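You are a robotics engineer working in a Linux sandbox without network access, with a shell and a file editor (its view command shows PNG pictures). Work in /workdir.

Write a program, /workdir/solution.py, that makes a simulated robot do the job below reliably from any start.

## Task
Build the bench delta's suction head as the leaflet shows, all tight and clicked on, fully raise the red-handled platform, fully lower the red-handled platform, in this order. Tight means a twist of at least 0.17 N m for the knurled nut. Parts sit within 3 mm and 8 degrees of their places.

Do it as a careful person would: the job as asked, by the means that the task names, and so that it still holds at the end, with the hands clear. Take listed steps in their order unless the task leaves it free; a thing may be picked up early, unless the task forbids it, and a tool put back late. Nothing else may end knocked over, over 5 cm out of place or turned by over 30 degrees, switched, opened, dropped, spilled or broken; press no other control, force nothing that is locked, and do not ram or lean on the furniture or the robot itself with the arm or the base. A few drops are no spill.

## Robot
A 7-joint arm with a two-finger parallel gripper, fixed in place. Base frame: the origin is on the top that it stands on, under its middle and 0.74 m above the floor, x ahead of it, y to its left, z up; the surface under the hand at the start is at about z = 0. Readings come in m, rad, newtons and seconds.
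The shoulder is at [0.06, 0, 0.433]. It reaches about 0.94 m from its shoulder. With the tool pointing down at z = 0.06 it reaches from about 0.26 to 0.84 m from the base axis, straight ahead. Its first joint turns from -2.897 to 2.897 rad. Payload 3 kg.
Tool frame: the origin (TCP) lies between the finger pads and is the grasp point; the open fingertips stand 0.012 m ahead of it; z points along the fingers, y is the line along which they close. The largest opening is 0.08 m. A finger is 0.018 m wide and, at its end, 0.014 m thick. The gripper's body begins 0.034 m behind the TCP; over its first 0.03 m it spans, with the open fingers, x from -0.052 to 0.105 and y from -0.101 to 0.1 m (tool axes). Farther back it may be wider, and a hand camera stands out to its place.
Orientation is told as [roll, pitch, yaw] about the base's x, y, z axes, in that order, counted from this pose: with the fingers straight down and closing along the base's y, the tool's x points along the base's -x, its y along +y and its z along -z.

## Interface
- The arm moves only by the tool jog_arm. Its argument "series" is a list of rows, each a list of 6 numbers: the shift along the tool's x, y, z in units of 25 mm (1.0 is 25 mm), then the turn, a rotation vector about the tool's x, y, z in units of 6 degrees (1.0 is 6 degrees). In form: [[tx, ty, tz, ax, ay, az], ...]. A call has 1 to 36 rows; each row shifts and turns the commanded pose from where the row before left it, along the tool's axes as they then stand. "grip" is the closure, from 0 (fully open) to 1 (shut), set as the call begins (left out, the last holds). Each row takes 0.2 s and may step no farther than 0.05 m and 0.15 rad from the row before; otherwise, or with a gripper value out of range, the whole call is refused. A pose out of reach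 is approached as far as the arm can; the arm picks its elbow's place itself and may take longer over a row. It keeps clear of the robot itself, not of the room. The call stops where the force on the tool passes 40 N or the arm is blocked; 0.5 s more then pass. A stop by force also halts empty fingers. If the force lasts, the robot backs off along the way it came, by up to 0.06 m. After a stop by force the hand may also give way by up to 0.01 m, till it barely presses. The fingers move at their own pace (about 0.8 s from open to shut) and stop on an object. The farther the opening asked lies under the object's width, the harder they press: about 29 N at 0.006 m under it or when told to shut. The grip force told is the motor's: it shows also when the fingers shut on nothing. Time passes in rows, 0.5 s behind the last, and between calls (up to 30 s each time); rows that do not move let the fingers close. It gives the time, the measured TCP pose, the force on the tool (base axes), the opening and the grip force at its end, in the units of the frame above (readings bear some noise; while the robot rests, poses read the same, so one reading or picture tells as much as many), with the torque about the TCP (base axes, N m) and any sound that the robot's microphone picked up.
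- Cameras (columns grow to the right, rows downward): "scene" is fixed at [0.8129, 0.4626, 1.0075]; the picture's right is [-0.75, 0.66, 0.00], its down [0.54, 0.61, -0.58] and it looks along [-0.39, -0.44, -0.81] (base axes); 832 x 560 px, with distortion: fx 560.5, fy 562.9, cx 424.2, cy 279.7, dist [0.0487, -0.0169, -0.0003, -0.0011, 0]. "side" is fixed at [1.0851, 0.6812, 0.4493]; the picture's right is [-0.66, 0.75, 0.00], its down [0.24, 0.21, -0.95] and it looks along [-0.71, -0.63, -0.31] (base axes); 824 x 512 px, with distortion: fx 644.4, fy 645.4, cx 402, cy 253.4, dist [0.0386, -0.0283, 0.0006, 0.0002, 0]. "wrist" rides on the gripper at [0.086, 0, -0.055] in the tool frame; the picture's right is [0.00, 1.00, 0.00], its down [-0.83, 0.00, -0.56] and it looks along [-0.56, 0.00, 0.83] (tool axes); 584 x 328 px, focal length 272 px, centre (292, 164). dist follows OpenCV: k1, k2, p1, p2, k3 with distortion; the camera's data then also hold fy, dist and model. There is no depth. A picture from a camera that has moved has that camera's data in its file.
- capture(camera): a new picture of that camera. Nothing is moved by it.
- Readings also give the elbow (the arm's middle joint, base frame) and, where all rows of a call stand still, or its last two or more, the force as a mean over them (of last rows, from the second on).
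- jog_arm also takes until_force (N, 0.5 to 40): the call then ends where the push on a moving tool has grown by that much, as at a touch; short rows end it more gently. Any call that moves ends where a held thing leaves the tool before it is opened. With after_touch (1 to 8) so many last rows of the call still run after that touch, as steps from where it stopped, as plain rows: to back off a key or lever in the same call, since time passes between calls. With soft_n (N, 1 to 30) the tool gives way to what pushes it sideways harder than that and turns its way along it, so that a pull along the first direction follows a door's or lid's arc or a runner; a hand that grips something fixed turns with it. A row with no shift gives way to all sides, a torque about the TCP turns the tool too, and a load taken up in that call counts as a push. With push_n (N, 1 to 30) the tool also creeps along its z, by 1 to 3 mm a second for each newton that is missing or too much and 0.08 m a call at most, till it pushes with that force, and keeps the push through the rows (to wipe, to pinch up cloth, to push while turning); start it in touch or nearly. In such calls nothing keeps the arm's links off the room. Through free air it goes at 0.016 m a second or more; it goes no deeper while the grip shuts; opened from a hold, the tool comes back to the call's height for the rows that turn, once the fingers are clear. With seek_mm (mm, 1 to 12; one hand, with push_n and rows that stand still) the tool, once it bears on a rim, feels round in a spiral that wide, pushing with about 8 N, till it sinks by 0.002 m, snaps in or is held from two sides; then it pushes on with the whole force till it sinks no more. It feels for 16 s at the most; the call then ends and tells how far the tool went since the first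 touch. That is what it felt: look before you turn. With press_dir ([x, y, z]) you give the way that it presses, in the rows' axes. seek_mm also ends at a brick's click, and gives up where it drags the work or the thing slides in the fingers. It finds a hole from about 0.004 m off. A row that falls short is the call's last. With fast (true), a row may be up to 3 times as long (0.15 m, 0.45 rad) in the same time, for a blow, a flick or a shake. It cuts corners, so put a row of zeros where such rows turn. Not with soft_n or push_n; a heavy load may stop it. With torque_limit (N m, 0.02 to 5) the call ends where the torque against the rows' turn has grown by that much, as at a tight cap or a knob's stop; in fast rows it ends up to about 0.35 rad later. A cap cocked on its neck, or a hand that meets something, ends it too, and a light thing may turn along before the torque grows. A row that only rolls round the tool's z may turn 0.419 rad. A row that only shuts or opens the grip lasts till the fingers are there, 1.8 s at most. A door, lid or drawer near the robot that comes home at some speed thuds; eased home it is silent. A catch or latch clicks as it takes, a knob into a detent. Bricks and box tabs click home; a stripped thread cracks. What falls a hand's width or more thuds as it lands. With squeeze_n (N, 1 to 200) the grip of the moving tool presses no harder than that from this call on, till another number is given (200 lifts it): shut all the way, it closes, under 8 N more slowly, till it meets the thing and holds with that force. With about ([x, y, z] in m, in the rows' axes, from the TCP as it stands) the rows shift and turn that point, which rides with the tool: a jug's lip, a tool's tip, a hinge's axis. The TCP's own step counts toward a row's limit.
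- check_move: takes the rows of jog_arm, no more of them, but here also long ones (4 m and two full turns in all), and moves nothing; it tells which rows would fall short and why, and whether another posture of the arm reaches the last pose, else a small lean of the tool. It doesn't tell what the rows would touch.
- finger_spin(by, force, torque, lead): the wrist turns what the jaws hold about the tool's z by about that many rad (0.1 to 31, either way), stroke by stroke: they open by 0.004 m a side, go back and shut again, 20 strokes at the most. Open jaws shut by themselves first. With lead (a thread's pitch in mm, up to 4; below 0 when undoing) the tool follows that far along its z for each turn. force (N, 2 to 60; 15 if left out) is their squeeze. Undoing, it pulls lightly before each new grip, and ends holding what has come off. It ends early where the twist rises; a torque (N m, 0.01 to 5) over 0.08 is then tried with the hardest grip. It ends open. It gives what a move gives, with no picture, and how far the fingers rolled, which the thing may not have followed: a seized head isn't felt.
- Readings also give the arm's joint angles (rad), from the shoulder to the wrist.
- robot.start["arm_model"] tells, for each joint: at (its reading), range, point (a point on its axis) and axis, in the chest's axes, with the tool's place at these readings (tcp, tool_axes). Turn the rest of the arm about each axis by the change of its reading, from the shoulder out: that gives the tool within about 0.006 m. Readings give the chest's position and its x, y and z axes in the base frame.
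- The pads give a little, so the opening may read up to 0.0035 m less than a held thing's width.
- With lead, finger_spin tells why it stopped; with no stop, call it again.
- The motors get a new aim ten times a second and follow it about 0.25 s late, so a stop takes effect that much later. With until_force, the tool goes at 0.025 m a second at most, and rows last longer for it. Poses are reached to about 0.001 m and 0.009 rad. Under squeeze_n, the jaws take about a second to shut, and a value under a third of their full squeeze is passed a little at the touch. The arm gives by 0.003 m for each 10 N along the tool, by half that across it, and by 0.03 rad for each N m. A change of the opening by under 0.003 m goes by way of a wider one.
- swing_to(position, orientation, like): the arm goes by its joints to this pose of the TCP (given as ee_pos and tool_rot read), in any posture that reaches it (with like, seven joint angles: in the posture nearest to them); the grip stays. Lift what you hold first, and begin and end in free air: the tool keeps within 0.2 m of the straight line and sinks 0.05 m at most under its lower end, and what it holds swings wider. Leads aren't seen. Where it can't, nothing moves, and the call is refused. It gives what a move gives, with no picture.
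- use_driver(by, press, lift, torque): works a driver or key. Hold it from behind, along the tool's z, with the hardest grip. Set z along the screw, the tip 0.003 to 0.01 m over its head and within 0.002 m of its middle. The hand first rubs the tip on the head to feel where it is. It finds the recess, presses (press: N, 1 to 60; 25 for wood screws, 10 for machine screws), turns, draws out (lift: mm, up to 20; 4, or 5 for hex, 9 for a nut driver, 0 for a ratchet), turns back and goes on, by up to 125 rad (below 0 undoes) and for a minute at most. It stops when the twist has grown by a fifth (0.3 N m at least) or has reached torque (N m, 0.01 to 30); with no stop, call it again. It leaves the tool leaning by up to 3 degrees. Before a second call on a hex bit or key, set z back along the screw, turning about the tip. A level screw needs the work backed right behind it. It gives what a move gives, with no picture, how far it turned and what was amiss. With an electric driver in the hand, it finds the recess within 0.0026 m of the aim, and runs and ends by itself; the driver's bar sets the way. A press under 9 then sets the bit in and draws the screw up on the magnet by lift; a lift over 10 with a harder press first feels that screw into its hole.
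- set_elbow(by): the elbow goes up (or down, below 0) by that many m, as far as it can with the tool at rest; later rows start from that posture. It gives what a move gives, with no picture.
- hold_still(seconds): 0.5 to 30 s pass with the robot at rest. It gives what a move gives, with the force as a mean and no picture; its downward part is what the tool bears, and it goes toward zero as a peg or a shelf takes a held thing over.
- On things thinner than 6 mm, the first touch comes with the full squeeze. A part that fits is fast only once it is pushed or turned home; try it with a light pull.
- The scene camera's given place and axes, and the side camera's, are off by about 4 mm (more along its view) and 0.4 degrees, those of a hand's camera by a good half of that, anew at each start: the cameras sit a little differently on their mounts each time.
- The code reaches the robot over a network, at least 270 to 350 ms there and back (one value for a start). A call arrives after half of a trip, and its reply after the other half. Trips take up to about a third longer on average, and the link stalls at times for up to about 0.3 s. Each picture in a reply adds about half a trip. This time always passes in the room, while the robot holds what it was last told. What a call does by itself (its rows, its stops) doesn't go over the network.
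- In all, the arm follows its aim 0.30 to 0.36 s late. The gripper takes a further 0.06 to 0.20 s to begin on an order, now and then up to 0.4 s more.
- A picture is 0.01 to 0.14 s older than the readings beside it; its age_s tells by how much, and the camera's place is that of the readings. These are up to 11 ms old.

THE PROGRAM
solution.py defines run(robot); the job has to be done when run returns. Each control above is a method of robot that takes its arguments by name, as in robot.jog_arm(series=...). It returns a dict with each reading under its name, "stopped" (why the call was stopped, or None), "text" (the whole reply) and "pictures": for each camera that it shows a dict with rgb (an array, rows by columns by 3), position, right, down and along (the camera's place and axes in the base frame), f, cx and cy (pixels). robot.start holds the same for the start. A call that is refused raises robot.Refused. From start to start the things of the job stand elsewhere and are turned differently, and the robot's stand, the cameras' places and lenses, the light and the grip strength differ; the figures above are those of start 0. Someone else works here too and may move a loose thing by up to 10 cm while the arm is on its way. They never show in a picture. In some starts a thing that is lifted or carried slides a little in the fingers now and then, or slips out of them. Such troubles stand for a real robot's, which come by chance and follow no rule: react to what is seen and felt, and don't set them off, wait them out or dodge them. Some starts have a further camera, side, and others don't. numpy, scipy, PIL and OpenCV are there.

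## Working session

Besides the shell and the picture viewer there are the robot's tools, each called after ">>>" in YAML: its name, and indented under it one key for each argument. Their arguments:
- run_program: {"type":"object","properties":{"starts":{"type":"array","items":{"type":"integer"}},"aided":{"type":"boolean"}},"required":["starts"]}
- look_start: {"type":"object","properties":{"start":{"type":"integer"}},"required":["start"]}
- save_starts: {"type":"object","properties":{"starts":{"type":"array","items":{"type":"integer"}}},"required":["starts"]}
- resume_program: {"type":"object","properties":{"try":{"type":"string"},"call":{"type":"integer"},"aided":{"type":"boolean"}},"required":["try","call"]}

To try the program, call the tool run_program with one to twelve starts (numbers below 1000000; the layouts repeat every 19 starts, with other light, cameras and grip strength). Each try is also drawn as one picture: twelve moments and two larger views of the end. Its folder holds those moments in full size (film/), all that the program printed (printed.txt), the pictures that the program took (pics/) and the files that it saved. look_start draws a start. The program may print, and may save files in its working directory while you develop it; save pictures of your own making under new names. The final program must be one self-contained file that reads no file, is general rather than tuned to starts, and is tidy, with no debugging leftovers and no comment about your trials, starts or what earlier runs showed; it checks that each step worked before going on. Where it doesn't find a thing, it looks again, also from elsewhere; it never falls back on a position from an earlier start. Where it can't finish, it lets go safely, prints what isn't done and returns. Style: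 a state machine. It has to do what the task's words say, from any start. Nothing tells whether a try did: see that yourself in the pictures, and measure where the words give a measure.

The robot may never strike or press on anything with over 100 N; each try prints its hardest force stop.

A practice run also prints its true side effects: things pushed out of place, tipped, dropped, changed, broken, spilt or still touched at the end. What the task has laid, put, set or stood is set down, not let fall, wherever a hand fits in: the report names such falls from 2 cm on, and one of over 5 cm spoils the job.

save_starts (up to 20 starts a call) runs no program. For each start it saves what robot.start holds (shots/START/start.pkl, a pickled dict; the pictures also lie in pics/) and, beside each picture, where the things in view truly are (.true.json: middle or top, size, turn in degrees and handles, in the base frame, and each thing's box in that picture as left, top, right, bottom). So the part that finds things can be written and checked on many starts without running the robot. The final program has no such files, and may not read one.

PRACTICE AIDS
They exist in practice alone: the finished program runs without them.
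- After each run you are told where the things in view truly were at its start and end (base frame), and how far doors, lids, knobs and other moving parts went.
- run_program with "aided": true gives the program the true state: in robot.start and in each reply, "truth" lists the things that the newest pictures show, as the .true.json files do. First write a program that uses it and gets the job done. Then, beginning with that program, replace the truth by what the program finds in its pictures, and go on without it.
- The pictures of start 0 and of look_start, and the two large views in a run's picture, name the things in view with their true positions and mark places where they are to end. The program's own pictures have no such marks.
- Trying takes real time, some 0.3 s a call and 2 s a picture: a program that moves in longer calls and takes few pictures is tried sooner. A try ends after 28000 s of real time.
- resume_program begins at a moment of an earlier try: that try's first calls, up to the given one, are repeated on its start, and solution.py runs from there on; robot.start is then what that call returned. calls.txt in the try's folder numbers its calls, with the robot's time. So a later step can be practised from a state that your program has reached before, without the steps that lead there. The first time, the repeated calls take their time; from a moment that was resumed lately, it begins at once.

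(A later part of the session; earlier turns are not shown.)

```bash
cd /workdir; cat src/c_vision.py src/d_kinematics.py src/e_terrain.py
```

```text
from b_shapes import *  #dev

# -------------------------------------------------------------------- vision

CAMERA_IN_TOOL = vec(0.086, 0.0, -0.055)
CAMERA_LOOK = vec(-0.562, 0.0, 0.827)


def box_corners(x, y, z):
    return np.array([[a, b, c] for a in x for b in y for c in z], float)


def finger_corners(gap, side):
    """Corners of a fingertip and of the shank behind it, in the tool frame."""
    g = gap / 2
    tip = box_corners((-0.0095, 0.0095), (g - 0.0005, g + 0.0145), (-0.013, 0.0125))
    shank = np.vstack([box_corners((-0.010, 0.010), (g + 0.004, g + 0.018), (-0.010,)),
                       box_corners((-0.012, 0.012), (g + 0.008, g + 0.030), (-0.036,))])
    return tip * vec(1, side, 1), shank * vec(1, side, 1)


def tones(rgb):
    """Brightness, blue over red, and green over both, on a log scale."""
    return np.log(rgb + 8) @ np.array([[1 / 3, -1, -0.5], [1 / 3, 0, 1], [1 / 3, 1, -0.5]], np.float32)


def colour_cast(rgb):
    """The tones of grey in a picture that shows much of the room."""
    tone = tones(cv2.GaussianBlur(rgb, (0, 0), 1.2)).reshape(-1, 3)
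    grey = np.abs(tone[:, 1] - np.percentile(tone[:, 1], 20)) < 0.1
    return np.median(tone[grey], axis=0) * vec(0, 1, 1)


def is_table(tone):
    return (np.abs(tone[..., 1] - 0.44) < 0.22) & (np.abs(tone[..., 2]) < 0.08)


def coloured(kind, tone):
    """Where the tones are those of this kind of part."""
    light, blue, green = np.moveaxis(tone, -1, 0)
    grey = (np.abs(blue) < 0.2) & (np.abs(green) < 0.08)
    return {"gasket": (blue < -0.6) & (np.abs(green) < 0.13),
            "manifold": (blue > 0.2) & (green > 0.14),
            "ejector": (blue > 0.33) & (green < -0.045) | (blue > 0.7) & (green < 0.05),
            "filter": (blue < -0.35) & (green > 0.13),
            "nut": grey & (light > -0.6),
            "cup": grey & (light < -0.6),
            "grey": grey}.get(kind, grey & (light > 0))


class View:
    """One picture with its camera. Wrist pictures share one mount correction (shift, turn, zoom).

    Less cast, its tones are zero for a grey that is as bright as the table.
    """

    def __init__(self, picture, mount=None, tool=None, gap=0.0, cast=None):
        self.rgb = np.asarray(picture["rgb"], np.float32)
        self.cast = colour_cast(self.rgb) if cast is None else cast
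        tone = tones(self.rgb[::4, ::4]) - self.cast
        table = is_table(tone)
        self.cast = self.cast + vec(np.median(tone[table if table.sum() > 50 else ...][..., 0]), 0, 0)
        self.size = np.array(self.rgb.shape[1::-1])
        u, _, v = np.linalg.svd(np.column_stack([picture[k] for k in ("right", "down", "along")]))
        self.given = Pose(picture["position"], u @ v)
        self.focal = vec(picture["f"], picture.get("fy") or picture["f"])
        self.centre = vec(picture["cx"], picture["cy"]) - 0.5
        dist = picture.get("dist")
        self.dist = np.zeros(5) if dist is None else np.array(dist, float)
        self.mount = np.zeros(7) if mount is None else mount
        self.tool = tool
        self.clear = np.zeros(self.rgb.shape[:2], np.uint8)
        self.clear[3:-3, 3:-3] = 1
        if tool is not None:
            self.clear = self.clear_of([tool.world(piece) for side in (-1, 1) for piece in finger_corners(gap, side)])
        self.fields = {}

    def camera(self, mount=None):
        mount = self.mount if mount is None else mount
        return self.given @ Pose(mount[:3], turn(mount[3:6]))

    @property
    def eye(self):
        return self.camera().p

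    def project(self, points, mount=None):
        mount = self.mount if mount is None else mount
        q = self.camera(mount).local(points)
        xy = np.clip(q[..., :2] / np.maximum(q[..., 2:], 1e-4), -50, 50)
        if self.dist.any():
            k1, k2, p1, p2, k3 = self.dist
            x, y = xy[..., 0], xy[..., 1]
            r2 = np.minimum(x * x + y * y, 1.6)
            radial = 1 + r2 * (k1 + r2 * (k2 + r2 * k3))
            xy = np.stack([x * radial + 2 * p1 * x * y + p2 * (r2 + 2 * x * x),
                           y * radial + 2 * p2 * x * y + p1 * (r2 + 2 * y * y)], axis=-1)
        return xy * self.focal * (1 + mount[6]) + self.centre

    def on_level(self, pixels, z):
        """Where the rays through these pixels meet the height z."""
        xy = (np.asarray(pixels, float) - self.centre) / (self.focal * (1 + self.mount[6]))
        xy = cv2.undistortPoints(xy.reshape(-1, 1, 2), np.eye(3), self.dist).reshape(xy.shape)
        camera = self.camera()
        rays = np.concatenate([xy, np.ones_like(xy[..., :1])], axis=-1) @ camera.R.T
        return camera.p + rays * (z - camera.p[2]) / np.minimum(rays[..., 2:], -1e-3)

    def scale(self, point):
        """Pixels for each metre at this point."""
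        return self.focal[0] / max(self.camera().local(point)[2], 0.02)

    def clear_of(self, bodies):
        """The pixels that neither the fingers nor these bodies hide."""
        clear = self.clear.copy()
        for points in bodies:
            hull = cv2.convexHull(np.round(self.project(points)).astype(np.int32))
            cv2.fillConvexPoly(clear, hull, 0)
            cv2.polylines(clear, [hull], True, 0, 2)
        return clear

    def pick(self, image, pixels):
        index = np.clip(np.round(pixels).astype(int), 0, self.size - 1)
        return image[index[..., 1], index[..., 0]]

    def shows(self, pixels):
        return self.pick(self.clear, pixels) > 0

    def colours(self, pixels):
        grid = pixels.reshape(-1, pixels.shape[-2], 2).astype(np.float32)
        values = cv2.remap(self.rgb, grid, None, cv2.INTER_LINEAR, borderMode=cv2.BORDER_REPLICATE)
        return values.reshape(pixels.shape[:-1] + (3,))

    def tones_at(self, points):
        """The tones that the picture has at a grid of points, and which of them it shows."""
        pixels = self.project(points)
        return tones(self.colours(pixels)) - self.cast, self.shows(pixels)

    def field(self, blur):
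        """Edge directions as doubled-angle vectors, about unit length on a clear edge."""
        if not self.fields:
            tone = np.log(cv2.GaussianBlur(self.rgb, (0, 0), 0.7) + 25)
            gx = cv2.Scharr(tone, cv2.CV_32F, 1, 0) / 32
            gy = cv2.Scharr(tone, cv2.CV_32F, 0, 1) / 32
            xx, yy, xy = (gx * gx).mean(axis=2), (gy * gy).mean(axis=2), (gx * gy).mean(axis=2)
            self.fields[0] = (np.dstack([xx - yy, 2 * xy]) / (xx + yy + 0.025 ** 2)[..., None]
                              * self.clear[..., None])
        if blur not in self.fields:
            self.fields[blur] = cv2.GaussianBlur(self.fields[0], (0, 0), blur)
        return self.fields[blur]

    def trace(self, shape, pose):
        """The shape's visible edges: points in its own frame, their pixels and the normals there."""
        points, tangents = shape.outline(pose.local(self.eye))
        pixels = self.project(pose.world(points))
        along = unit(self.project(pose.world(points + 1e-4 * tangents)) - pixels)
        return points, pixels, along[:, ::-1] * vec(-1, 1)

    def agreement(self, pixels, normals, blur=0):
        """How well the picture's edges run along these points, from -1 to 1 for each."""
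        doubled = np.stack([normals[..., 0] ** 2 - normals[..., 1] ** 2,
                            2 * normals[..., 0] * normals[..., 1]], axis=-1)
        return np.sum(self.pick(self.field(blur), pixels) * doubled, axis=-1)

    def edges_near(self, pixels, normals, window):
        """Offsets along the normals to the best edge within the window, and a weight for each."""
        s = np.arange(-window - 1.5, window + 1.51, 0.25)
        line = pixels[:, None] + s[:, None] * normals[:, None]
        aside = (normals[:, ::-1] * vec(-1, 1))[:, None]
        profile = (self.colours(line - aside) + self.colours(line) + self.colours(line + aside)) / 3
        slope = np.linalg.norm(profile[:, 6:] - profile[:, :-6], axis=2)
        s = s[3:-3]
        peak = np.zeros_like(slope, bool)
        peak[:, 1:-1] = (slope[:, 1:-1] >= slope[:, :-2]) & (slope[:, 1:-1] >= slope[:, 2:])
        level = profile.mean(axis=(1, 2))[:, None] + 25
        merit = peak * np.sqrt(slope / level) * np.exp(-0.5 * (s / window) ** 2)
        best = merit.argmax(axis=1)
        height = slope[np.arange(len(best)), best][:, None]
        crest = np.clip(slope - 0.65 * height, 0, None) * (np.abs(s - s[best][:, None]) < 1.3)
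        offsets = (crest * s).sum(axis=1) / (crest.sum(axis=1) + 1e-9)
        contrast = (height / level)[:, 0] * (merit.max(axis=1) > 0)
        found = pixels + offsets[:, None] * normals
        weights = (contrast ** 2 / (contrast ** 2 + 0.1 ** 2) * self.shows(pixels) * self.shows(found)
                   * (self.agreement(found, normals) > 0))
        return offsets, weights


def support(shape, pose, views):
    """The share of the shape's edges that the pictures bear out, and the share that is in view."""
    hits, shown = [], []
    for view in views:
        _, pixels, normals = view.trace(shape, pose)
        offsets, weights = view.edges_near(pixels, normals, 1.5)
        found = pixels + offsets[:, None] * normals
        hits.append(np.clip(view.agreement(found, normals) * 1.5, 0, 1) * np.exp(-(offsets / 1.2) ** 2)
                    * (weights > 0))
        shown.append(view.shows(pixels))
    hits, shown = np.concatenate(hits), np.concatenate(shown)
    return hits.sum() / max(shown.sum(), 0.4 * len(shown)), shown.mean()


def fit(shape, start, views, spread, windows, axes=np.eye(3), mount_spread=None):
    """Moves a pose till the shape's edges lie on those of the pictures.

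    spread tells how far it may be off in shift and turn along axes. With mount_spread the
    wrist camera's mount correction is fitted as well, in place.
    """
    mount = views[0].mount
    spread = np.concatenate([spread, np.zeros(7) if mount_spread is None else mount_spread])
    free = np.flatnonzero(spread > 0)
    x = np.concatenate([np.zeros(6), mount])

    def placed(x):
        return Pose(start.p + axes @ x[:3], turn(axes @ x[3:6]) @ start.R)

    for window in windows:
        traces = []
        for view in views:
            points, pixels, normals = view.trace(shape, placed(x))
            offsets, weights = view.edges_near(pixels, normals, window)
            traces.append((points, pixels + offsets[:, None] * normals, normals, weights))
        weights = np.concatenate([trace[3] for trace in traces])

        def misses(x):
            pose, trial = placed(x), None if mount_spread is None else x[6:]
            return np.concatenate([np.sum((view.project(pose.world(points), trial) - found) * normals, axis=1)
                                   for view, (points, found, normals, _) in zip(views, traces)])

        miss = misses(x)
        slopes = np.column_stack([(misses(x + 1e-3 * spread * (np.arange(13) == i)) - miss) / 1e-3
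                                  for i in free])
        now, step = x[free] / spread[free], np.zeros(len(free))
        for softness in (0.6, 0.4, 0.25, 0.25):
            w = weights / (1 + ((miss + slopes @ step) / (softness * window)) ** 2)
            step = -np.linalg.solve(slopes.T @ (slopes * w[:, None]) + np.eye(len(free)),
                                    slopes.T @ (w * miss) + now)
        x[free] += step * spread[free]
        if mount_spread is not None:
            mount[:] = x[6:]
    return placed(x)


def slide(shape, pose, view, reach, blur=1.0):
    """The best level shift of the pose within reach, as (score, pose)."""
    _, pixels, normals = view.trace(shape, pose)
    scale = view.scale(pose.p)
    stride = max(1.0, 1.5 * blur)
    s = np.arange(-np.ceil(reach * scale / stride), np.ceil(reach * scale / stride) + 1) * stride
    shifts = np.stack(np.meshgrid(s, s), axis=-1).reshape(-1, 1, 2)
    scores = view.agreement(pixels + shifts, normals, blur).mean(axis=1)
    best = scores.argmax()
    return scores[best], Pose(view.on_level(view.project(pose.p) + shifts[best, 0], pose.p[2]), pose.R)
from c_vision import *  #dev

# ---------------------------------------------------------------- kinematics


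def dots(a, b):
    return np.sum(a * b, axis=-1)


def spun(v, axis, angle):
    """Vectors turned about a unit axis; all arguments may be stacks."""
    c, s = np.cos(angle)[..., None], np.sin(angle)[..., None]
    return v * c + np.cross(axis, v) * s + axis * dots(axis, v)[..., None] * (1 - c)


def angle_about(axis, a, b):
    """The turn about a unit axis that takes the direction of a to that of b."""
    return np.arctan2(dots(axis, np.cross(a, b)), dots(a, b) - dots(axis, a) * dots(axis, b))


def triad(a, b):
    normal = unit(np.cross(a, b))
    return np.stack([a, normal, np.cross(a, normal)], axis=-1)


class Kinematics:
    """The arm's joints as robot.start describes them. All methods work on many postures at once."""

    def __init__(self, start):
        model = start["arm_model"]
        chest = Pose(start["chest position"], np.array(start["chest axes"]).T)
        self.at = np.array(model["at"])
        self.low, self.high = np.array(model["range"]).T
        self.points = chest.world(np.array(model["point"]))
        self.axes = unit(np.array(model["axis"]) @ chest.R.T)
        self.skews = np.cross(np.eye(3), self.axes[:, None])
        self.tool = chest @ Pose(model["tcp"], np.array(model["tool_axes"]).T)
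        self.shoulder = self.points[0]

    def chain(self, q):
        """Tool positions, tool axes, and a point and the axis of every joint."""
        n = len(q)
        R, p = np.tile(np.eye(3), (n, 1, 1)), np.zeros((n, 3))
        points, axes = np.empty((n, 7, 3)), np.empty((n, 7, 3))
        for i, K in enumerate(self.skews):
            a = (q[:, i] - self.at[i])[:, None, None]
            points[:, i], axes[:, i] = R @ self.points[i] + p, R @ self.axes[i]
            R = R @ (np.eye(3) + np.sin(a) * K + (1 - np.cos(a)) * (K @ K))
            p = points[:, i] - R @ self.points[i]
        return R @ self.tool.p + p, R @ self.tool.R, points, axes

    def pose(self, q):
        p, R, _, _ = self.chain(np.array([q]))
        return Pose(p[0], R[0])

    def room(self, q):
        """How far each joint is from its nearer limit."""
        return np.minimum(q - self.low, self.high - q)

    def postures(self, goal):
        """The joint angles that reach a pose, for many angles of the last joint and four branches.

        The same row holds the same branch for every pose; it is NaN where the arm can't reach.
        """
        a, shoulder, elbow, wrist = self.axes, self.shoulder, self.points[3], self.points[4]
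        rolls = np.arange(self.low[6], self.high[6], 0.06)
        t7 = np.repeat(rolls, 4) - self.at[6]
        swivel, mirror = np.tile([1, 1, -1, -1], len(rolls)), np.tile([1, -1, 1, -1], len(rolls))
        move = goal @ self.tool.inverse()
        arm = move.world(self.points[6] + spun(wrist - self.points[6], a[6], -t7)) - shoulder
        hinge = spun(a[5], a[6], -t7) @ move.R.T
        upper, lower = shoulder - elbow, wrist - elbow
        with np.errstate(invalid="ignore", divide="ignore"):
            inner = np.arccos((upper @ upper + lower @ lower - dots(arm, arm))
                              / (2 * np.linalg.norm(upper) * np.linalg.norm(lower)))
            t4 = angle_about(a[3], lower, upper) - inner
            chord, forearm = unit(spun(lower, a[3], t4) - upper), spun(a[4], a[3], t4)
            across = unit(np.cross(hinge, arm))
            toward = np.cross(across, hinge)
            share = dots(chord, forearm) / dots(toward, unit(arm))
            aimed = toward * share[:, None] + across * (swivel * np.sqrt(1 - share ** 2))[:, None]
        R = triad(unit(arm), aimed) @ triad(chord, forearm).transpose(0, 2, 1)
        pointing = R @ a[2]
        pitch = unit(np.cross(a[0], pointing)) * mirror[:, None]
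        t1 = angle_about(a[0], a[1], pitch)
        t2 = angle_about(pitch, spun(a[2], a[0], t1), pointing)
        t3 = angle_about(pointing, pitch, R @ a[1])
        t5 = angle_about(aimed, (R @ spun(a[5], a[3], t4)[..., None])[..., 0], hinge)
        t6 = angle_about(hinge, aimed, spun(a[4], a[6], -t7) @ move.R.T)
        middle = (self.low + self.high) / 2
        q = middle + wrap(np.column_stack([t1, t2, t3, t4, t5, t6, t7]) + self.at - middle)
        q[~(self.room(q) > 0).all(axis=1)] = np.nan
        return q
from d_kinematics import *  #dev

# ------------------------------------------------------------------ clearance


def box_points(x, y, z, spacing):
    """A grid of points that fills a box."""
    sides = [np.linspace(low, high, int(np.ceil((high - low) / spacing - 1e-6)) + 1) for low, high in (x, y, z)]
    return np.stack(np.meshgrid(*sides), axis=-1).reshape(-1, 3)


def finger_points(gap, spacing=0.0046):
    g = gap / 2
    one = np.vstack([box_points((-0.009, 0.009), (g, g + 0.014), (-0.010, 0.012), spacing),
                     box_points((-0.011, 0.011), (g + 0.006, g + 0.022), (-0.022, -0.022), spacing)])
    return np.vstack([one, one * vec(1, -1, 1)])


def body_points(spacing):
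    return np.vstack([box_points((-0.03, 0.03), (-0.101, 0.101), (-0.034, -0.034), spacing),
                      box_points((-0.03, 0.03), (-0.101, 0.101), (-0.1, -0.065), 0.035),
                      box_points((-0.052, -0.04), (-0.02, 0.02), (-0.06, -0.036), spacing),
                      box_points((0.04, 0.09), (-0.025, 0.025), (-0.038, -0.038), spacing),
                      box_points((0.105, 0.105), (-0.025, 0.025), (-0.07, -0.045), spacing),
                      ring(0.05, -0.14, 12)[0], ring(0.05, -0.2, 12)[0]])


BODY_FINE, BODY_COARSE = body_points(0.012), body_points(0.026)


class Terrain:
    """How high things stand within a square of the table, on a grid."""

    def __init__(self, centre, half, cell):
        self.corner, self.cell = centre[:2] - half, cell
        self.height = np.zeros((int(2 * half / cell),) * 2, np.float32)
        self.grown = {}

    def grid(self, z=0.0):
        steps = np.arange(len(self.height)) * self.cell
        x, y = np.meshgrid(self.corner[0] + steps, self.corner[1] + steps)
        return np.dstack([x, y, np.full_like(x, z)])

    def cells(self, points):
        return np.round((points[..., :2] - self.corner) / self.cell).astype(np.int32)

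    def at(self, layer, points):
        index = np.clip(self.cells(points), 0, len(self.height) - 1)
        return layer[index[..., 1], index[..., 0]]

    def footprint(self, points):
        layer = np.zeros(self.height.shape, np.uint8)
        return cv2.fillConvexPoly(layer, cv2.convexHull(self.cells(points)), 1) > 0

    def add(self, points):
        """Enters something that fills the outline of these points, up to the highest of them."""
        self.height = np.maximum(self.height, self.footprint(points) * np.float32(points[:, 2].max()))

    def clearance(self, points, margin):
        """How far each point is over all that stands within the margin round it."""
        if margin not in self.grown:
            self.grown[margin] = cv2.dilate(self.height, disc(margin / self.cell))
        return points[..., 2] - self.at(self.grown[margin], points)

    def hand_clearance(self, tool, gap):
        """The room under the fingers and under the hand's body."""
        return (self.clearance(tool.world(finger_points(gap)), 0.002).min(),
                self.clearance(tool.world(BODY_FINE), 0.007).min())


def disc(radius):
    return cv2.getStructuringElement(cv2.MORPH_ELLIPSE, (2 * int(round(radius)) + 1,) * 2)
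```

```bash
cd /workdir; cat src/f_arm.py src/g_finding.py
```

```text
from e_terrain import *  #dev

# ----------------------------------------------------------------------- arm

WRIST_CAMERA = Pose([0.0856, 0.0, -0.0541], [[0, -0.827, -0.562], [1, 0, 0], [0, -0.562, 0.827]])
STILL = [0.0] * 6


class Trouble(Exception):
    """A step did not go as planned."""


class NoWay(Trouble):
    """The arm can't get to a place."""


class Slipped(Trouble):
    """The held part has left the fingers."""


class Arm:
    """Moves the arm, and keeps the last readings and the commanded pose."""

    def __init__(self, robot):
        self.robot = robot
        self.reading = robot.start
        self.kin = Kinematics(robot.start)
        self.aim = self.pose
        self.load = np.zeros((0, 3))        # outline of what is held, in the tool frame
        self.mount = np.zeros(7)            # correction of the wrist camera's place
        self.clicked = False
        self.offsets = []                   # between the tool's readings and the camera's
        self.cast = colour_cast(np.float32(robot.start["pictures"]["wrist"]["rgb"]))

    @property
    def pose(self):
        turned = Rotation.from_euler("xyz", self.reading["tool_rot"]).as_matrix()
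        return Pose(self.reading["ee_pos"], turned @ TOOL_DOWN)

    @property
    def joints(self):
        return np.array(self.reading["joint angles"])

    @property
    def gap(self):
        return self.reading["finger_gap"]

    @property
    def stopped(self):
        return self.reading["stopped"] or ""

    def call(self, control, **arguments):
        self.reading = getattr(self.robot, control)(**arguments)
        before, self.aim = self.aim, self.pose
        self.clicked |= any(sound in str(self.reading.get("heard")) for sound in ("snap", "click"))
        if len(self.load) and ("left the tool" in self.stopped or self.gap < 0.003):
            self.load = self.load[:0]
            raise Slipped("the part slipped out of the fingers")
        return before

    def view(self, picture):
        """A wrist picture as a View in the frame of the tool's readings."""
        tool = Pose(picture["position"], np.column_stack([picture[k] for k in ("right", "down", "along")]))
        tool = tool @ WRIST_CAMERA.inverse()
        self.offsets.append(self.pose.p - tool.p)
        offset = np.median(self.offsets, axis=0)
        picture = {**picture, "position": picture["position"] + offset}
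        return View(picture, self.mount, tool.shifted(offset), self.gap, self.cast)

    def look(self):
        return self.view(self.robot.capture(camera="wrist")["pictures"]["wrist"])

    def grip(self, gap, **options):
        self.aim = self.call("jog_arm", series=[STILL], grip=float(np.clip(1 - gap / 0.08, 0, 1)), **options)

    def jog(self, goal, step=0.02, **options):
        """Goes straight to a pose; tells whether it got there without a stop."""
        way, twist = goal.p - self.aim.p, rotvec_of(self.aim.R.T @ goal.R)
        count = int(np.clip(np.ceil(max(np.linalg.norm(way) / step, np.linalg.norm(twist) / 0.1)), 1, 36))
        rows = [np.concatenate([way @ self.aim.R @ turn(twist * i / count) / 0.025, twist / np.radians(6)]) / count
                for i in range(count)]
        start = self.call("jog_arm", series=np.array(rows).tolist(), **options)
        if "on the row's line" in self.stopped:
            share = (self.pose.p - start.p) @ way / max(way @ way, 1e-12)
            self.aim = Pose(start.p + share * way, start.R @ turn(share * twist))
        elif not self.stopped and np.linalg.norm(self.pose.p - goal.p) < 0.006:
            self.aim = goal
            return True
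        return False

    def reach(self, goal, step=0.015):
        """Goes to a pose in free air, and makes up for what the arm falls short by."""
        if not self.jog(goal, step):
            raise Trouble(self.stopped or "a pose was out of reach")
        for _ in range(2):
            if np.linalg.norm(self.pose.p - goal.p) > 0.0004 or np.linalg.norm(rotvec_of(self.pose.R.T @ goal.R)) > 0.008:
                self.aim = self.pose
                self.jog(goal, step)

    def shift(self, way, step=0.02, **options):
        return self.jog(self.aim.shifted(way), step, **options)

    def swing(self, q):
        goal = self.kin.pose(q)
        self.call("swing_to", position=goal.p.tolist(), like=q.tolist(),
                  orientation=Rotation.from_matrix(goal.R @ TOOL_DOWN).as_euler("xyz").tolist())
        if self.stopped:
            raise Trouble(self.stopped)
        self.aim = goal

    # ---- planning

    def hand_points(self, gap=None):
        return np.vstack([finger_points(self.gap if gap is None else gap, 0.03), BODY_COARSE, self.load])

    def link_clearance(self, q, terrain, margin=0.024):
        """For each posture, the least room under the forearm and the wrist."""
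        _, _, points, axes = self.kin.chain(q)
        elbow, wrist, hinge = points[:, 3], points[:, 4], axes[:, 5]
        links = np.stack([elbow, (elbow + wrist) / 2, wrist + 0.06 * hinge, wrist - 0.06 * hinge], axis=1)
        room = terrain.clearance(links, 0.064 + margin) - 0.06
        room[flat(links - self.kin.shoulder) < 0.18] = 1.0      # there stands only the arm's own column
        return room.min(axis=1)

    def clearance(self, q, terrain, margin=0.024):
        """For each posture, the least room under the hand with its load, and under the links."""
        p, R, _, _ = self.kin.chain(q)
        hand = self.hand_points() @ R.transpose(0, 2, 1) + p[:, None]
        return np.minimum(terrain.clearance(hand, margin).min(axis=1), self.link_clearance(q, terrain, margin))

    def posture(self, poses, terrain, roll_room=0.0):
        """The best way to hold the first pose and to go on from it to the others: cost and joints."""
        ways = np.array([self.kin.postures(pose) for pose in poses])
        ways = ways[:, ~np.isnan(ways).any(axis=(0, 2))]
        q = ways[0]
        if not len(q):
            return np.inf, None
        room = self.kin.room(ways).min(axis=0)
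        elbow = self.kin.chain(q)[2][:, 3] - self.kin.shoulder
        aside = unit(np.cross(poses[0].p - self.kin.shoulder, UP))
        cost = ((0.02 / room).sum(axis=1) + 3 * np.abs(elbow @ aside) + 6 * np.maximum(0, -elbow[:, 2])
                + np.abs(q) @ vec(0, 0, 0.1, 0, 0.08, 0, 0) + 0.2 * np.ptp(ways, axis=0).max(axis=1)
                + 2 * np.maximum(0, roll_room - room[:, 6]) + 0.04 * np.abs(q - self.joints).max(axis=1))
        best = np.argsort(cost)[:12]
        free = np.minimum(self.clearance(q[best], terrain), self.link_clearance(ways[-1, best], terrain, 0.016))
        cost = cost[best] + np.where(free < 0.008, np.inf, 0)
        return cost.min(), q[best][cost.argmin()]

    def approach(self, goal, terrain, rise, roll_room=0.0):
        """The best posture in free air from which a pose is reached straight down: cost and joints."""
        rise = max(rise, 0.013 - terrain.clearance(goal.world(self.hand_points()), 0.032).min())
        return self.posture([goal.shifted(UP * rise), goal], terrain, roll_room)

    def raised(self, q, z):
        """A posture like q with the tool at least at the height z."""
        pose = self.kin.pose(q)
        out = (pose.p - self.kin.shoulder) * vec(1, 1, 0)
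        for nearest, farthest in ((0.0, 1.0), (0.35, 0.65)):
            place = self.kin.shoulder * vec(1, 1, 0) + unit(out) * np.clip(flat(out), nearest, farthest)
            ways = self.kin.postures(Pose(place + UP * max(z, pose.p[2]), pose.R))
            cost = np.linalg.norm(ways - q, axis=1) + 0.03 / self.kin.room(ways).min(axis=1)
            if np.nanmin(np.append(cost, np.inf)) < (1.0 if nearest == 0 else np.inf):
                return ways[np.nanargmin(cost)]
        return q - vec(0, 0.3, 0, 0, 0, 0, 0) * (q[1] > 0)

    def routes(self, goal, terrain):
        """Lists of postures that lead to the goal in free air, the shortest and lowest first."""
        start = self.joints
        options = [[start, goal]]
        for z in (0.15, 0.25, 0.33, 0.42):
            up, over = self.raised(start, z), self.raised(goal, z)
            options += [[start, up, goal], [start, over, goal], [start, up, over, goal]]
        rated = []
        for route in options:
            path = np.vstack([np.linspace(a, b, int(np.abs(b - a).max() / 0.03) + 2) for a, b in zip(route, route[1:])])
            if self.clearance(path, terrain, margin=0.016).min() >= 0.005:
                length = np.abs(np.diff(route, axis=0)).max(axis=1).sum()
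                rated.append((length + 0.5 * len(route) + 6 * self.kin.chain(path)[0][:, 2].max(), route[1:]))
        return [route for _, route in sorted(rated, key=lambda item: item[0])]

    def legs(self, start, goal):
        """Splits a swing so that each piece keeps near its own straight line."""
        p = self.kin.chain(np.linspace(start, goal, 11))[0]
        stray = np.linalg.norm(p - np.linspace(p[0], p[-1], 11), axis=1).max()
        if stray < 0.12 and p[:, 2].min() > min(p[0, 2], p[-1, 2]) - 0.03:
            return [goal]
        return self.legs(start, (start + goal) / 2) + self.legs((start + goal) / 2, goal)

    def rise(self, terrain):
        """Goes straight up till the hand is in free air."""
        lack = 0.012 - self.clearance(self.joints[None], terrain)[0]
        if lack > 0.005:
            self.shift(UP * min(lack, 0.2), 0.012)

    def travel(self, goal, terrain):
        """Goes to a posture, over and round what stands on the table."""
        self.rise(terrain)
        for attempt in range(5):
            for route in self.routes(goal, terrain)[attempt:attempt + 1]:
                try:
                    for stop in route:
                        for q in self.legs(self.joints, stop):
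                            if np.abs(q - self.joints).max() > 0.002:
                                self.swing(q)
                    return
                except self.robot.Refused:
                    pass
        raise NoWay("no free way to the next place")

    def take_up(self, options, terrain):
        """Goes to the cheapest of several postures, each given as (cost, joints, label); gives its label."""
        for cost, q, label in sorted(options, key=lambda option: option[0])[:4]:
            if np.isfinite(cost):
                try:
                    self.travel(q, terrain)
                    return label
                except NoWay:
                    continue
        raise NoWay("no free way to the next place")
from f_arm import *  #dev

# -------------------------------------------------------- finding the fixtures

HANDLE = vec(0.096, 0.0, 0.004)     # its middle, in the platform's frame
LEVEL = [1, 1, 0, 0, 0, 1]          # what stands on the table only slides and turns


def blobs(mask, smallest=1):
    """The connected parts of a mask, each as its (column, row) pixels."""
    count, labels, stats, _ = cv2.connectedComponentsWithStats(mask.astype(np.uint8))
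    return [np.argwhere(labels == i)[:, ::-1] for i in range(1, count) if stats[i, 4] >= smallest]


def find_platform(views):
    """The platform's pose from its red handle and its six edges, or None."""
    shape, found = Platform(), []
    for view in views:
        tone = tones(cv2.GaussianBlur(view.rgb, (0, 0), 1.0)) - view.cast
        red = (tone[..., 1] < -0.5) & (tone[..., 2] < -0.15) & (view.clear > 0)
        for blob in blobs(red, 30):
            handle = view.on_level(blob.mean(axis=0), PLATFORM_HEIGHT + 0.008)
            if flat(handle) > 1.0 or not 0.012 < np.sqrt(len(blob)) / view.scale(handle) < 0.05:
                continue
            handle[2] = PLATFORM_HEIGHT
            tries = [slide(shape, Pose(handle - HANDLE[0] * heading(a), turn_z(a)), view, 0.012, 2.0)
                     for a in np.radians(np.arange(0, 360, 6))]
            for _, pose in sorted(tries, key=lambda item: -item[0])[:3]:
                pose = fit(shape, pose, [view], vec(0.01, 0.01, 0, 0, 0, 0.1), (5, 3, 2))
                share, shown = support(shape, pose, [view])
                found.append((share * shown * min(1.0, view.scale(pose.p) / 900), share, pose))
    _, share, pose = max(found, key=lambda item: item[0], default=(0, 0, None))
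    return pose if share > 0.35 else None


def find_leaflet(views, plan, on_table):
    """The pose of the leaflet, a pale board that stands within the table's outline, or None."""
    shape, across = Leaflet(), np.linspace(-0.9, 0.9, 7)
    places = plan.grid()[::3, ::3][on_table[::3, ::3]]
    base = shape.face(vec(-0.7, 0.7), 0.6)
    paper = shape.face(across, vec(0.08, 0.36, 0.64, 0.92)[:, None])
    foot = shape.face(across, 0.0) + vec(0.025, 0, 0)
    rim = np.vstack([shape.face(vec(-1.2, 1.2)[:, None], vec(0.25, 0.5, 0.75)), shape.face(across, 1.13)])
    points, yaws = np.vstack([paper, foot, rim]), np.radians(np.arange(0, 360, 10))
    scores = np.array([-1e3 * ~plan.at(on_table, places[:, None] + base @ turn_z(yaw).T).all(axis=1) for yaw in yaws])
    for view in views:
        tone = tones(view.rgb) - view.cast
        table = is_table(tone)
        pale = (tone[..., 0] > 0.2) & ~table
        pale = cv2.blur(cv2.morphologyEx(np.float32(pale), cv2.MORPH_CLOSE, disc(7)), (7, 7))
        for i, yaw in enumerate(yaws):
            pixels = view.project(places[:, None] + points @ turn_z(yaw).T)
            white, blue = view.pick(pale, pixels), view.pick(table, pixels)
            merit = np.hstack([(white - 0.5 - blue)[:, :len(paper)], (0.5 * blue - white)[:, len(paper):]])
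            scores[i] += (merit * view.shows(pixels)).sum(axis=1)
    found = []
    for i, k in zip(*np.unravel_index(np.argsort(-scores, axis=None)[:6], scores.shape)):
        pose = fit(shape, Pose(places[k], turn_z(yaws[i])), views, vec(0.02, 0.02, 0, 0, 0, 0.1), (14, 10, 7, 4))
        shares = [support(shape, fit(shape, pose, [view], 0.01 * np.array(LEVEL), (4, 2)), [view]) for view in views]
        found.append((sum((share - 0.25) * shown for share, shown in shares), pose))
    merit, pose = max(found, key=lambda item: item[0])
    return pose if merit > 0.1 else None
```

```bash
cd /workdir; cat src/h_parts.py src/i_bench.py src/j_looking.py
```

```text
from g_finding import *  #dev

# --------------------------------------------------------- finding the parts

FACE_AREAS = {"gasket": 38e-4, "manifold": 42e-4, "ejector": 6.5e-4, "filter": 3e-4,
              "nut": 4.8e-4, "muffler": 2.6e-4, "cup": 7.5e-4}
PALE = ("nut", "muffler", "pedestal")
PEG_HEIGHT = 0.0155
LOOSE_HEIGHT = 0.042        # nothing that lies loose on the table is taller


class Part:
    """A part on the table, with the close pictures that show it."""

    def __init__(self, kind, pose, views):
        self.kind, self.shape, self.pose, self.views = kind, SHAPES[kind], pose, views

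    @property
    def upright(self):
        return self.pose.tilt < (0.35 if is_star(self.kind) else 0.01)


def is_star(kind):
    return isinstance(SHAPES[kind], Star)


def opened(mask, kernel):
    return cv2.morphologyEx(np.uint8(mask), cv2.MORPH_OPEN, kernel) > 0


def closed(mask, kernel):
    return cv2.morphologyEx(np.uint8(mask), cv2.MORPH_CLOSE, kernel) > 0


def median_tones(tone, size):
    return cv2.medianBlur(np.uint8(np.clip(128 + 64 * tone, 0, 255)), size // 2 * 2 + 1) / 64 - 2


def sightings(view, patch, shown):
    """The patches of colour that may be parts, each as (doubt, kind, place)."""
    grid = patch.grid(0.012)
    tone = view.tones_at(grid)[0]
    odd = np.linalg.norm(tone - median_tones(tone, int(0.07 / patch.cell)), axis=-1) > 0.17
    rough = np.abs(tone - median_tones(tone, int(0.014 / patch.cell)))[..., 0]
    inner = cv2.erode(np.uint8(shown), disc(1)) > 0
    smallest = disc(0.005 / patch.cell)
    found = []
    for kind, area in FACE_AREAS.items():
        mask = coloured(kind, tone) & shown & (odd | (kind not in PALE + ("cup",)))
        for blob in blobs(opened(closed(mask, smallest), smallest)):
            cells = blob[:, 1], blob[:, 0]
            doubt = abs(np.log(len(blob) * patch.cell ** 2 / area))
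            if doubt > 1.2:
                continue
            if kind in PALE:
                light, middle = tone[cells][:, 0], np.argsort(flat(blob - blob.mean(axis=0)))
                dull = np.median(light) < 0.35
                if dull and (kind == "muffler" or np.percentile(rough[cells][middle[:len(blob) // 2]], 70) < 0.04):
                    continue
                pierced = np.median(light) - light[middle[:9]].mean() > 0.15
                doubt += 0.5 * dull + 0.7 * (not dull and pierced != (kind == "nut"))
            found.append((doubt + (not inner[cells].all()), kind, grid[cells].mean(axis=0)))
    return found


def relief(tone, own, cell):
    """Heights for a picture laid onto the table: bare table, mat, peg or something taller.

    The cells marked own belong to a part that is left out; they take the height of the ground nearby.
    """
    table = is_table(tone) & ~coloured("ejector", tone)
    light = (tone - median_tones(tone, int(0.07 / cell)))[..., 0]
    flat_grey = (np.abs(tone[..., 2]) < 0.08) & (np.abs(tone[..., 1] - 0.1) < 0.3) & (light < 0.25) & (light > -0.6)
    mat = opened(~table & flat_grey, disc(0.004 / cell))
    mat = closed(cv2.dilate(np.uint8(mat), disc(1)), disc(0.016 / cell))
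    height = np.where(mat, MAT_HEIGHT, 0.0)
    for blob in blobs(opened(~table & ~flat_grey & ~own, np.ones((2, 2), np.uint8))):
        small = len(blob) * cell ** 2 < 1e-4
        height[blob[:, 1], blob[:, 0]] = PEG_HEIGHT if small else LOOSE_HEIGHT - 0.004
    return height


def colour_share(kind, pose, views):
    """The share of the part's bulk that has its colour in the pictures."""
    points = pose.world(SHAPES[kind].hull() * 0.8)
    shares = [view.tones_at(points) for view in views]
    return np.mean([coloured(kind, tone)[shown].mean() for tone, shown in shares if shown.any()] or [0.0])


def open_end_signs(pose, views):
    """How much speaks for the muffler's open end being at the pose's foot: its hole, and the groove near it."""
    signs = 0.0
    for view in views:
        eye = pose.local(view.eye)

        def light(radius, z, span):
            return view.tones_at(pose.world(ring(radius, z, 12, start=bearing(eye) - span / 2, span=span)[0]))[0][:, 0].mean()

        if unit(eye)[2] < -0.35:
            signs += 3 * (light(0.006, -0.0107, 2 * np.pi) - light(0.002, -0.0107, 2 * np.pi) - 0.06)
        if flat(unit(eye)) > 0.45:
            side = np.array([light(0.0078, z, 1.4) for z in np.arange(-0.005, 0.0011, 0.0004)])
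            signs += np.max((side[:-6] + side[6:]) / 2 - side[3:-3])
    return signs


def merit(kind, pose, views):
    """How well the pictures bear out that such a part lies there, from 0 to 1."""
    return support(SHAPES[kind], pose, views)[0] * min(1.0, 0.3 + colour_share(kind, pose, views))


def settle(kind, pose, views):
    """Fits a part as it can rest on the table: on one end, or else leaning or lying."""
    shape = SHAPES[kind]
    pose = fit(shape, pose, views, vec(0.003, 0.003, 0.003, 0.2, 0.2, 0.1 * is_star(kind)), (4, 3, 2, 1.5))
    if kind == "muffler":
        pose = max(pose, pose @ END_OVER_END, key=lambda option: open_end_signs(option, views))
    elif kind not in ("nut", "cup") and pose.axis[2] < 0:
        pose = pose @ END_OVER_END
    if np.sin(pose.tilt) > (0.07 if is_star(kind) else 0.25):
        return pose
    level = turn_onto(pose.axis, UP * np.sign(pose.axis[2])) @ pose.R
    spread = vec(0.003, 0.003, 0.003, 0, 0, 0.05 * is_star(kind))
    return fit(shape, Pose(pose.p, level), views, spread, (2, 1.5))


def locate(kind, place, views):
    """Tries every stance of a part near a place; gives the fitted poses with their merits, the best first."""
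    shape, first = SHAPES[kind], views[0]
    tries = []
    for R in shape.stances:
        rest = shape.rest_height(angle_between(R[:, 2], UP))
        start = Pose(first.on_level(first.project(place), rest + 0.004), R)
        pixel = first.project(slide(shape, start, first, 0.009)[1].p)
        poses = [Pose(first.on_level(pixel, rest + base), R) for base in shape.BASES]
        scores = [sum(view.agreement(*view.trace(shape, pose)[1:], 1.0).mean() for view in views) for pose in poses]
        tries.append((max(scores), poses[np.argmax(scores)]))
    starts = [pose for _, pose in tries[:2] * (not is_star(kind)) + sorted(tries, key=lambda item: -item[0])[:5]]
    found = []
    for pose in (settle(kind, start, views) for start in starts):
        lift = pose.p[2] - shape.rest_height(pose.tilt)
        if -0.005 < lift < shape.BASES[-1] + 0.004:
            found.append((merit(kind, pose, views), pose))
    return sorted(found, key=lambda item: -item[0])
from h_parts import *  #dev

# --------------------------------------------------------------------- bench

STAND = box_corners((-0.205, 0.153), (-0.14, 0.218), (0.105,))
POLE = ring(0.035, 1.5, 16, (-0.16, 0.165))[0]
COLUMN = ring(0.095, 0.5, 16, (0.06, 0.0))[0]
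HANDLE_BLOCK = box_corners((0.06, 0.116), (-0.009, 0.009), (0.018,))


class Bench:
    """What is known of the table and of the things on it."""

    def __init__(self):
        self.plan = Terrain(np.zeros(3), 1.1, 0.01)
        self.blue = np.zeros(self.plan.height.shape, bool)
        self.platform = None
        self.leaflet = None
        self.surveyed = False
        self.mounted = []       # shape and pose of each part on the platform, in its frame
        self.sighted = []       # doubt, kind and place of what may be a loose part
        self.ruled_out = []     # kind and place of what turned out to be none

    def note_table(self, view):
        tone, shown = view.tones_at(self.plan.grid())
        self.blue |= cv2.morphologyEx(np.uint8(is_table(tone) & shown), cv2.MORPH_OPEN, disc(1)) > 0

    @property
    def on_table(self):
        """The cells of the plan within the table's outline."""
        cells = max(blobs(self.blue), key=len, default=np.zeros((1, 2), int))
        return self.plan.footprint(self.plan.grid()[cells[:, 1], cells[:, 0]])

    def open_ground(self, view, grid):
        """Which points of a grid on the table the picture shows, and not too flatly."""
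        bodies = [np.vstack([STAND, STAND * vec(1, 1, 0)]), np.vstack([COLUMN * vec(1, 1, 0.5), COLUMN * vec(1, 1, 0.2)])]
        if self.platform is not None:
            top = np.vstack([ring(0.072, STUD_LENGTH, 12)[0], HANDLE_BLOCK])
            bodies.append(self.platform.world(np.vstack([ring(0.124, -0.138, 6)[0], ring(0.124, -0.118, 6)[0], top])))
        if self.leaflet is not None:
            board = Leaflet().face(vec(-1.04, 1.04), vec(0, 1)[:, None])
            bodies.append(self.leaflet.world(np.vstack([board + vec(0.01, 0, 0), board[:2] - vec(Leaflet.BASE, 0, 0)])))
        in_front = [points for points in bodies if (view.camera().local(points)[:, 2] > 0.01).all()]
        shown = view.pick(view.clear_of(in_front), view.project(grid)) > 0
        return shown & (flat(grid - view.eye) < 1.1 * view.eye[2])

    def note_parts(self, view):
        """Enters and returns what a picture shows of loose parts."""
        patch = Terrain(view.eye, 1.1 * view.eye[2], 0.002)
        on_table = cv2.dilate(np.uint8(self.on_table), disc(1))
        fresh = [(doubt + flat(place - view.eye), kind, place)
                 for doubt, kind, place in sightings(view, patch, self.open_ground(view, patch.grid(0.012)))
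                 if self.plan.at(on_table, place)
                 and not any(kind == other and flat(place - there) < 0.012 for other, there in self.ruled_out)]
        kept = []
        for doubt, kind, place in sorted(fresh + self.sighted, key=lambda item: item[0]):
            if not any(kind == other and flat(place - there) < 0.9 * SHAPES[kind].radius + 0.005 for _, other, there in kept):
                kept.append((doubt, kind, place))
        self.sighted = kept
        return fresh

    def forget(self, place, radius):
        self.sighted = [item for item in self.sighted if flat(item[2] - place) > radius]

    def terrain(self, centre=np.zeros(3), half=1.1, cell=0.008, floor=LOOSE_HEIGHT, handle=True):
        """Heights of the fixtures and of what is mounted, over a level floor."""
        terrain = Terrain(centre, half, cell)
        terrain.height += floor if self.surveyed else Leaflet.LENGTH
        for points in (STAND, POLE, COLUMN):
            terrain.add(points)
        if self.leaflet is not None:
            for along in np.linspace(0.1, 1.0, 10):
                edge = Leaflet().face(vec(-1.04, 1.04), along) + vec(0.025, 0, 0)
                back = edge * vec(0, 1, 1) - vec(Leaflet.BASE + 0.01, 0, 0)
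                terrain.add(self.leaflet.world(np.vstack([edge, back])))
        if self.platform is not None:
            pieces = [ring(0.124, -0.118, 6)[0], ring(0.098, -0.063, 18)[0], ring(0.071, 0, 6, start=np.pi / 6)[0]]
            pieces += [box_corners((0, out), (-0.026, 0.026), (top,)) @ turn_z(a).T
                       for a in STUD_ANGLES for out, top in ((0.13, -0.078), (0.105, -0.048), (0.085, -0.018))]
            pieces += [ring(STUD_RADIUS, STUD_LENGTH, 8, stud[:2])[0] for stud in Platform.studs]
            pieces += [HANDLE_BLOCK] * handle
            pieces += [pose.world(shape.hull()) for shape, pose in self.mounted]
            for points in pieces:
                terrain.add(self.platform.world(points))
        return terrain

    @property
    def level(self):
        """The height of the table, as the arm's readings have it."""
        return self.platform.p[2] - PLATFORM_HEIGHT

    def ground(self, centre, views, part=None):
        """A fine map of the heights round a place on the table, without the part that is to be taken."""
        terrain = self.terrain(centre, 0.2, 0.002, floor=0.0)
        grid = terrain.grid(0.009)
        height = np.full(grid.shape[:2], LOOSE_HEIGHT, np.float32)
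        for view in reversed(views):
            shown = self.open_ground(view, grid)
            own = np.zeros_like(shown)
            if part is not None:
                for piece in part.shape.pieces():
                    own |= terrain.footprint(view.on_level(view.project(part.pose.world(piece)), 0.009))
                own = cv2.dilate(np.uint8(own), disc(1)) > 0
            height[shown] = relief(view.tones_at(grid)[0], own, terrain.cell)[shown]
        terrain.height = np.maximum(terrain.height, height) + np.float32(self.level)
        for doubt, kind, place in self.sighted:
            if kind == "nut" and doubt < 1.0 and flat(place - centre) > 0.018:
                terrain.add(ring(0.011, 0.024, 8, place[:2])[0])
        return terrain

    def free_spots(self, near, shoulder):
        """Places on the bare table with room all round, the best first."""
        grid, fixtures = self.plan.grid(), self.terrain(floor=0.0)
        bare = self.blue & (fixtures.at(fixtures.height, grid) < 0.01)
        for doubt, _, place in self.sighted:
            bare &= (doubt > 1.0) | (flat(grid - place) > 0.02)
        room = cv2.distanceTransform(np.uint8(bare), cv2.DIST_L2, 3) * self.plan.cell
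        spare = cv2.distanceTransform(np.uint8(bare | ~self.on_table), cv2.DIST_L2, 3) * self.plan.cell
        cost = (10 * np.maximum(0, 0.12 - spare) + 10 * np.maximum(0, 0.07 - room) + flat(grid - near)
                + 6 * np.maximum(0, np.abs(flat(grid - shoulder) - 0.47) - 0.1) + 1e3 * (room < 0.03))
        while cost.min() < 1e3:
            spot = grid.reshape(-1, 3)[cost.argmin()]
            cost += 1e3 * (flat(grid - spot) < 0.07)
            yield spot
from i_bench import *  #dev

# ------------------------------------------------------------------- looking

YAWS = np.radians(np.arange(0, 360, 15))


def facing(pose):
    """The yaw of a tool pose, as tool_axes takes it."""
    return bearing(np.cross(pose.R[:, 1], UP))


class Scout:
    """Takes the wrist camera to where it sees what is needed."""

    def __init__(self, arm, bench):
        self.arm, self.bench = arm, bench

    def look_at(self, point, distance, lean, unlike=(), apart=np.radians(70)):
        """A picture of the point, from a side that differs from those of the views in unlike."""
        arm, terrain = self.arm, self.bench.terrain()
        outward = bearing(point - arm.kin.shoulder)
        options = []
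        for farther, other_lean in ((0, 0), (0.04, 0), (0, 0.35), (0.08, 0), (0.08, 0.6), (0.16, 0.3), (0.25, 0.7)):
            for yaw in YAWS[::2] + outward:
                tool = Pose(np.zeros(3), tool_axes(yaw, lean + other_lean))
                camera = tool @ WRIST_CAMERA
                tool = tool.shifted(point - (distance + farther) * camera.axis - camera.p)
                cost, q = arm.posture([tool], terrain)
                likeness = sum(max(0, 1 - abs(wrap(yaw - facing(view.tool))) / apart) for view in unlike)
                options.append((cost + 2 * likeness + 6 * farther + other_lean, q))
            if min(cost for cost, _ in options) < 1.3:
                break
        for cost, q in sorted(options, key=lambda item: item[0])[:4]:
            try:
                if np.isfinite(cost):
                    arm.travel(q, terrain)
                    return arm.look()
            except Slipped:
                raise
            except Trouble:
                continue
        raise Trouble("no place from which to look")

    def sweep(self, near=None, radius=1.0, least=40):
        """Pictures from above, one after the other, till all of the table in reach has been shown."""
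        plan = self.bench.plan
        grid = plan.grid()
        reach = flat(grid - self.arm.kin.shoulder)
        todo = (reach < 0.9) & ~plan.footprint(STAND) & (near is None or flat(grid - near) < radius)
        while True:
            on_table = self.bench.on_table
            gain = cv2.filter2D(np.float32(todo & on_table), -1, np.float32(disc(0.2 / plan.cell)))
            gain *= (cv2.erode(np.uint8(on_table), disc(0.15 / plan.cell)) > 0) & (reach > 0.28) & (reach < 0.72)
            if gain.max() < least:
                return
            spot = grid.reshape(-1, 3)[np.argmax(gain / (1 + flat(grid - self.arm.pose.p)))]
            todo &= flat(grid - spot) > 0.12
            try:
                view = self.look_at(spot, 0.4, np.radians(-25))
            except Trouble:
                continue
            self.bench.note_table(view)
            todo &= ~(cv2.erode(np.uint8(view.shows(view.project(grid))), disc(3)) > 0) | (flat(grid - view.eye) > 0.32)
            yield view

    def calibrate(self):
        """Measures the platform from several sides, and with it how the wrist camera sits."""
        shape, views = Platform(), []
        for lean, distance in ((-25, 0.2), (0, 0.2), (-20, 0.17), (15, 0.2), (-25, 0.26)):
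            view = self.look_at(self.bench.platform.p + UP * 0.02, distance, np.radians(lean), views[-3:])
            _, pose = slide(shape, self.bench.platform, view, 0.015)
            self.bench.platform = fit(shape, pose, [view], vec(0.005, 0.005, 0, 0, 0, 0.03), (5, 3))
            views.append(view)
        self.bench.platform = fit(shape, self.bench.platform, views, vec(0.005, 0.005, 0.001, 0, 0, 0.03),
                                  (10, 8, 6, 4, 3, 2, 1.5, 1.5),
                                  mount_spread=vec(0.003, 0.003, 0.004, 0.005, 0.005, 0.005, 0.003))
        return views
```

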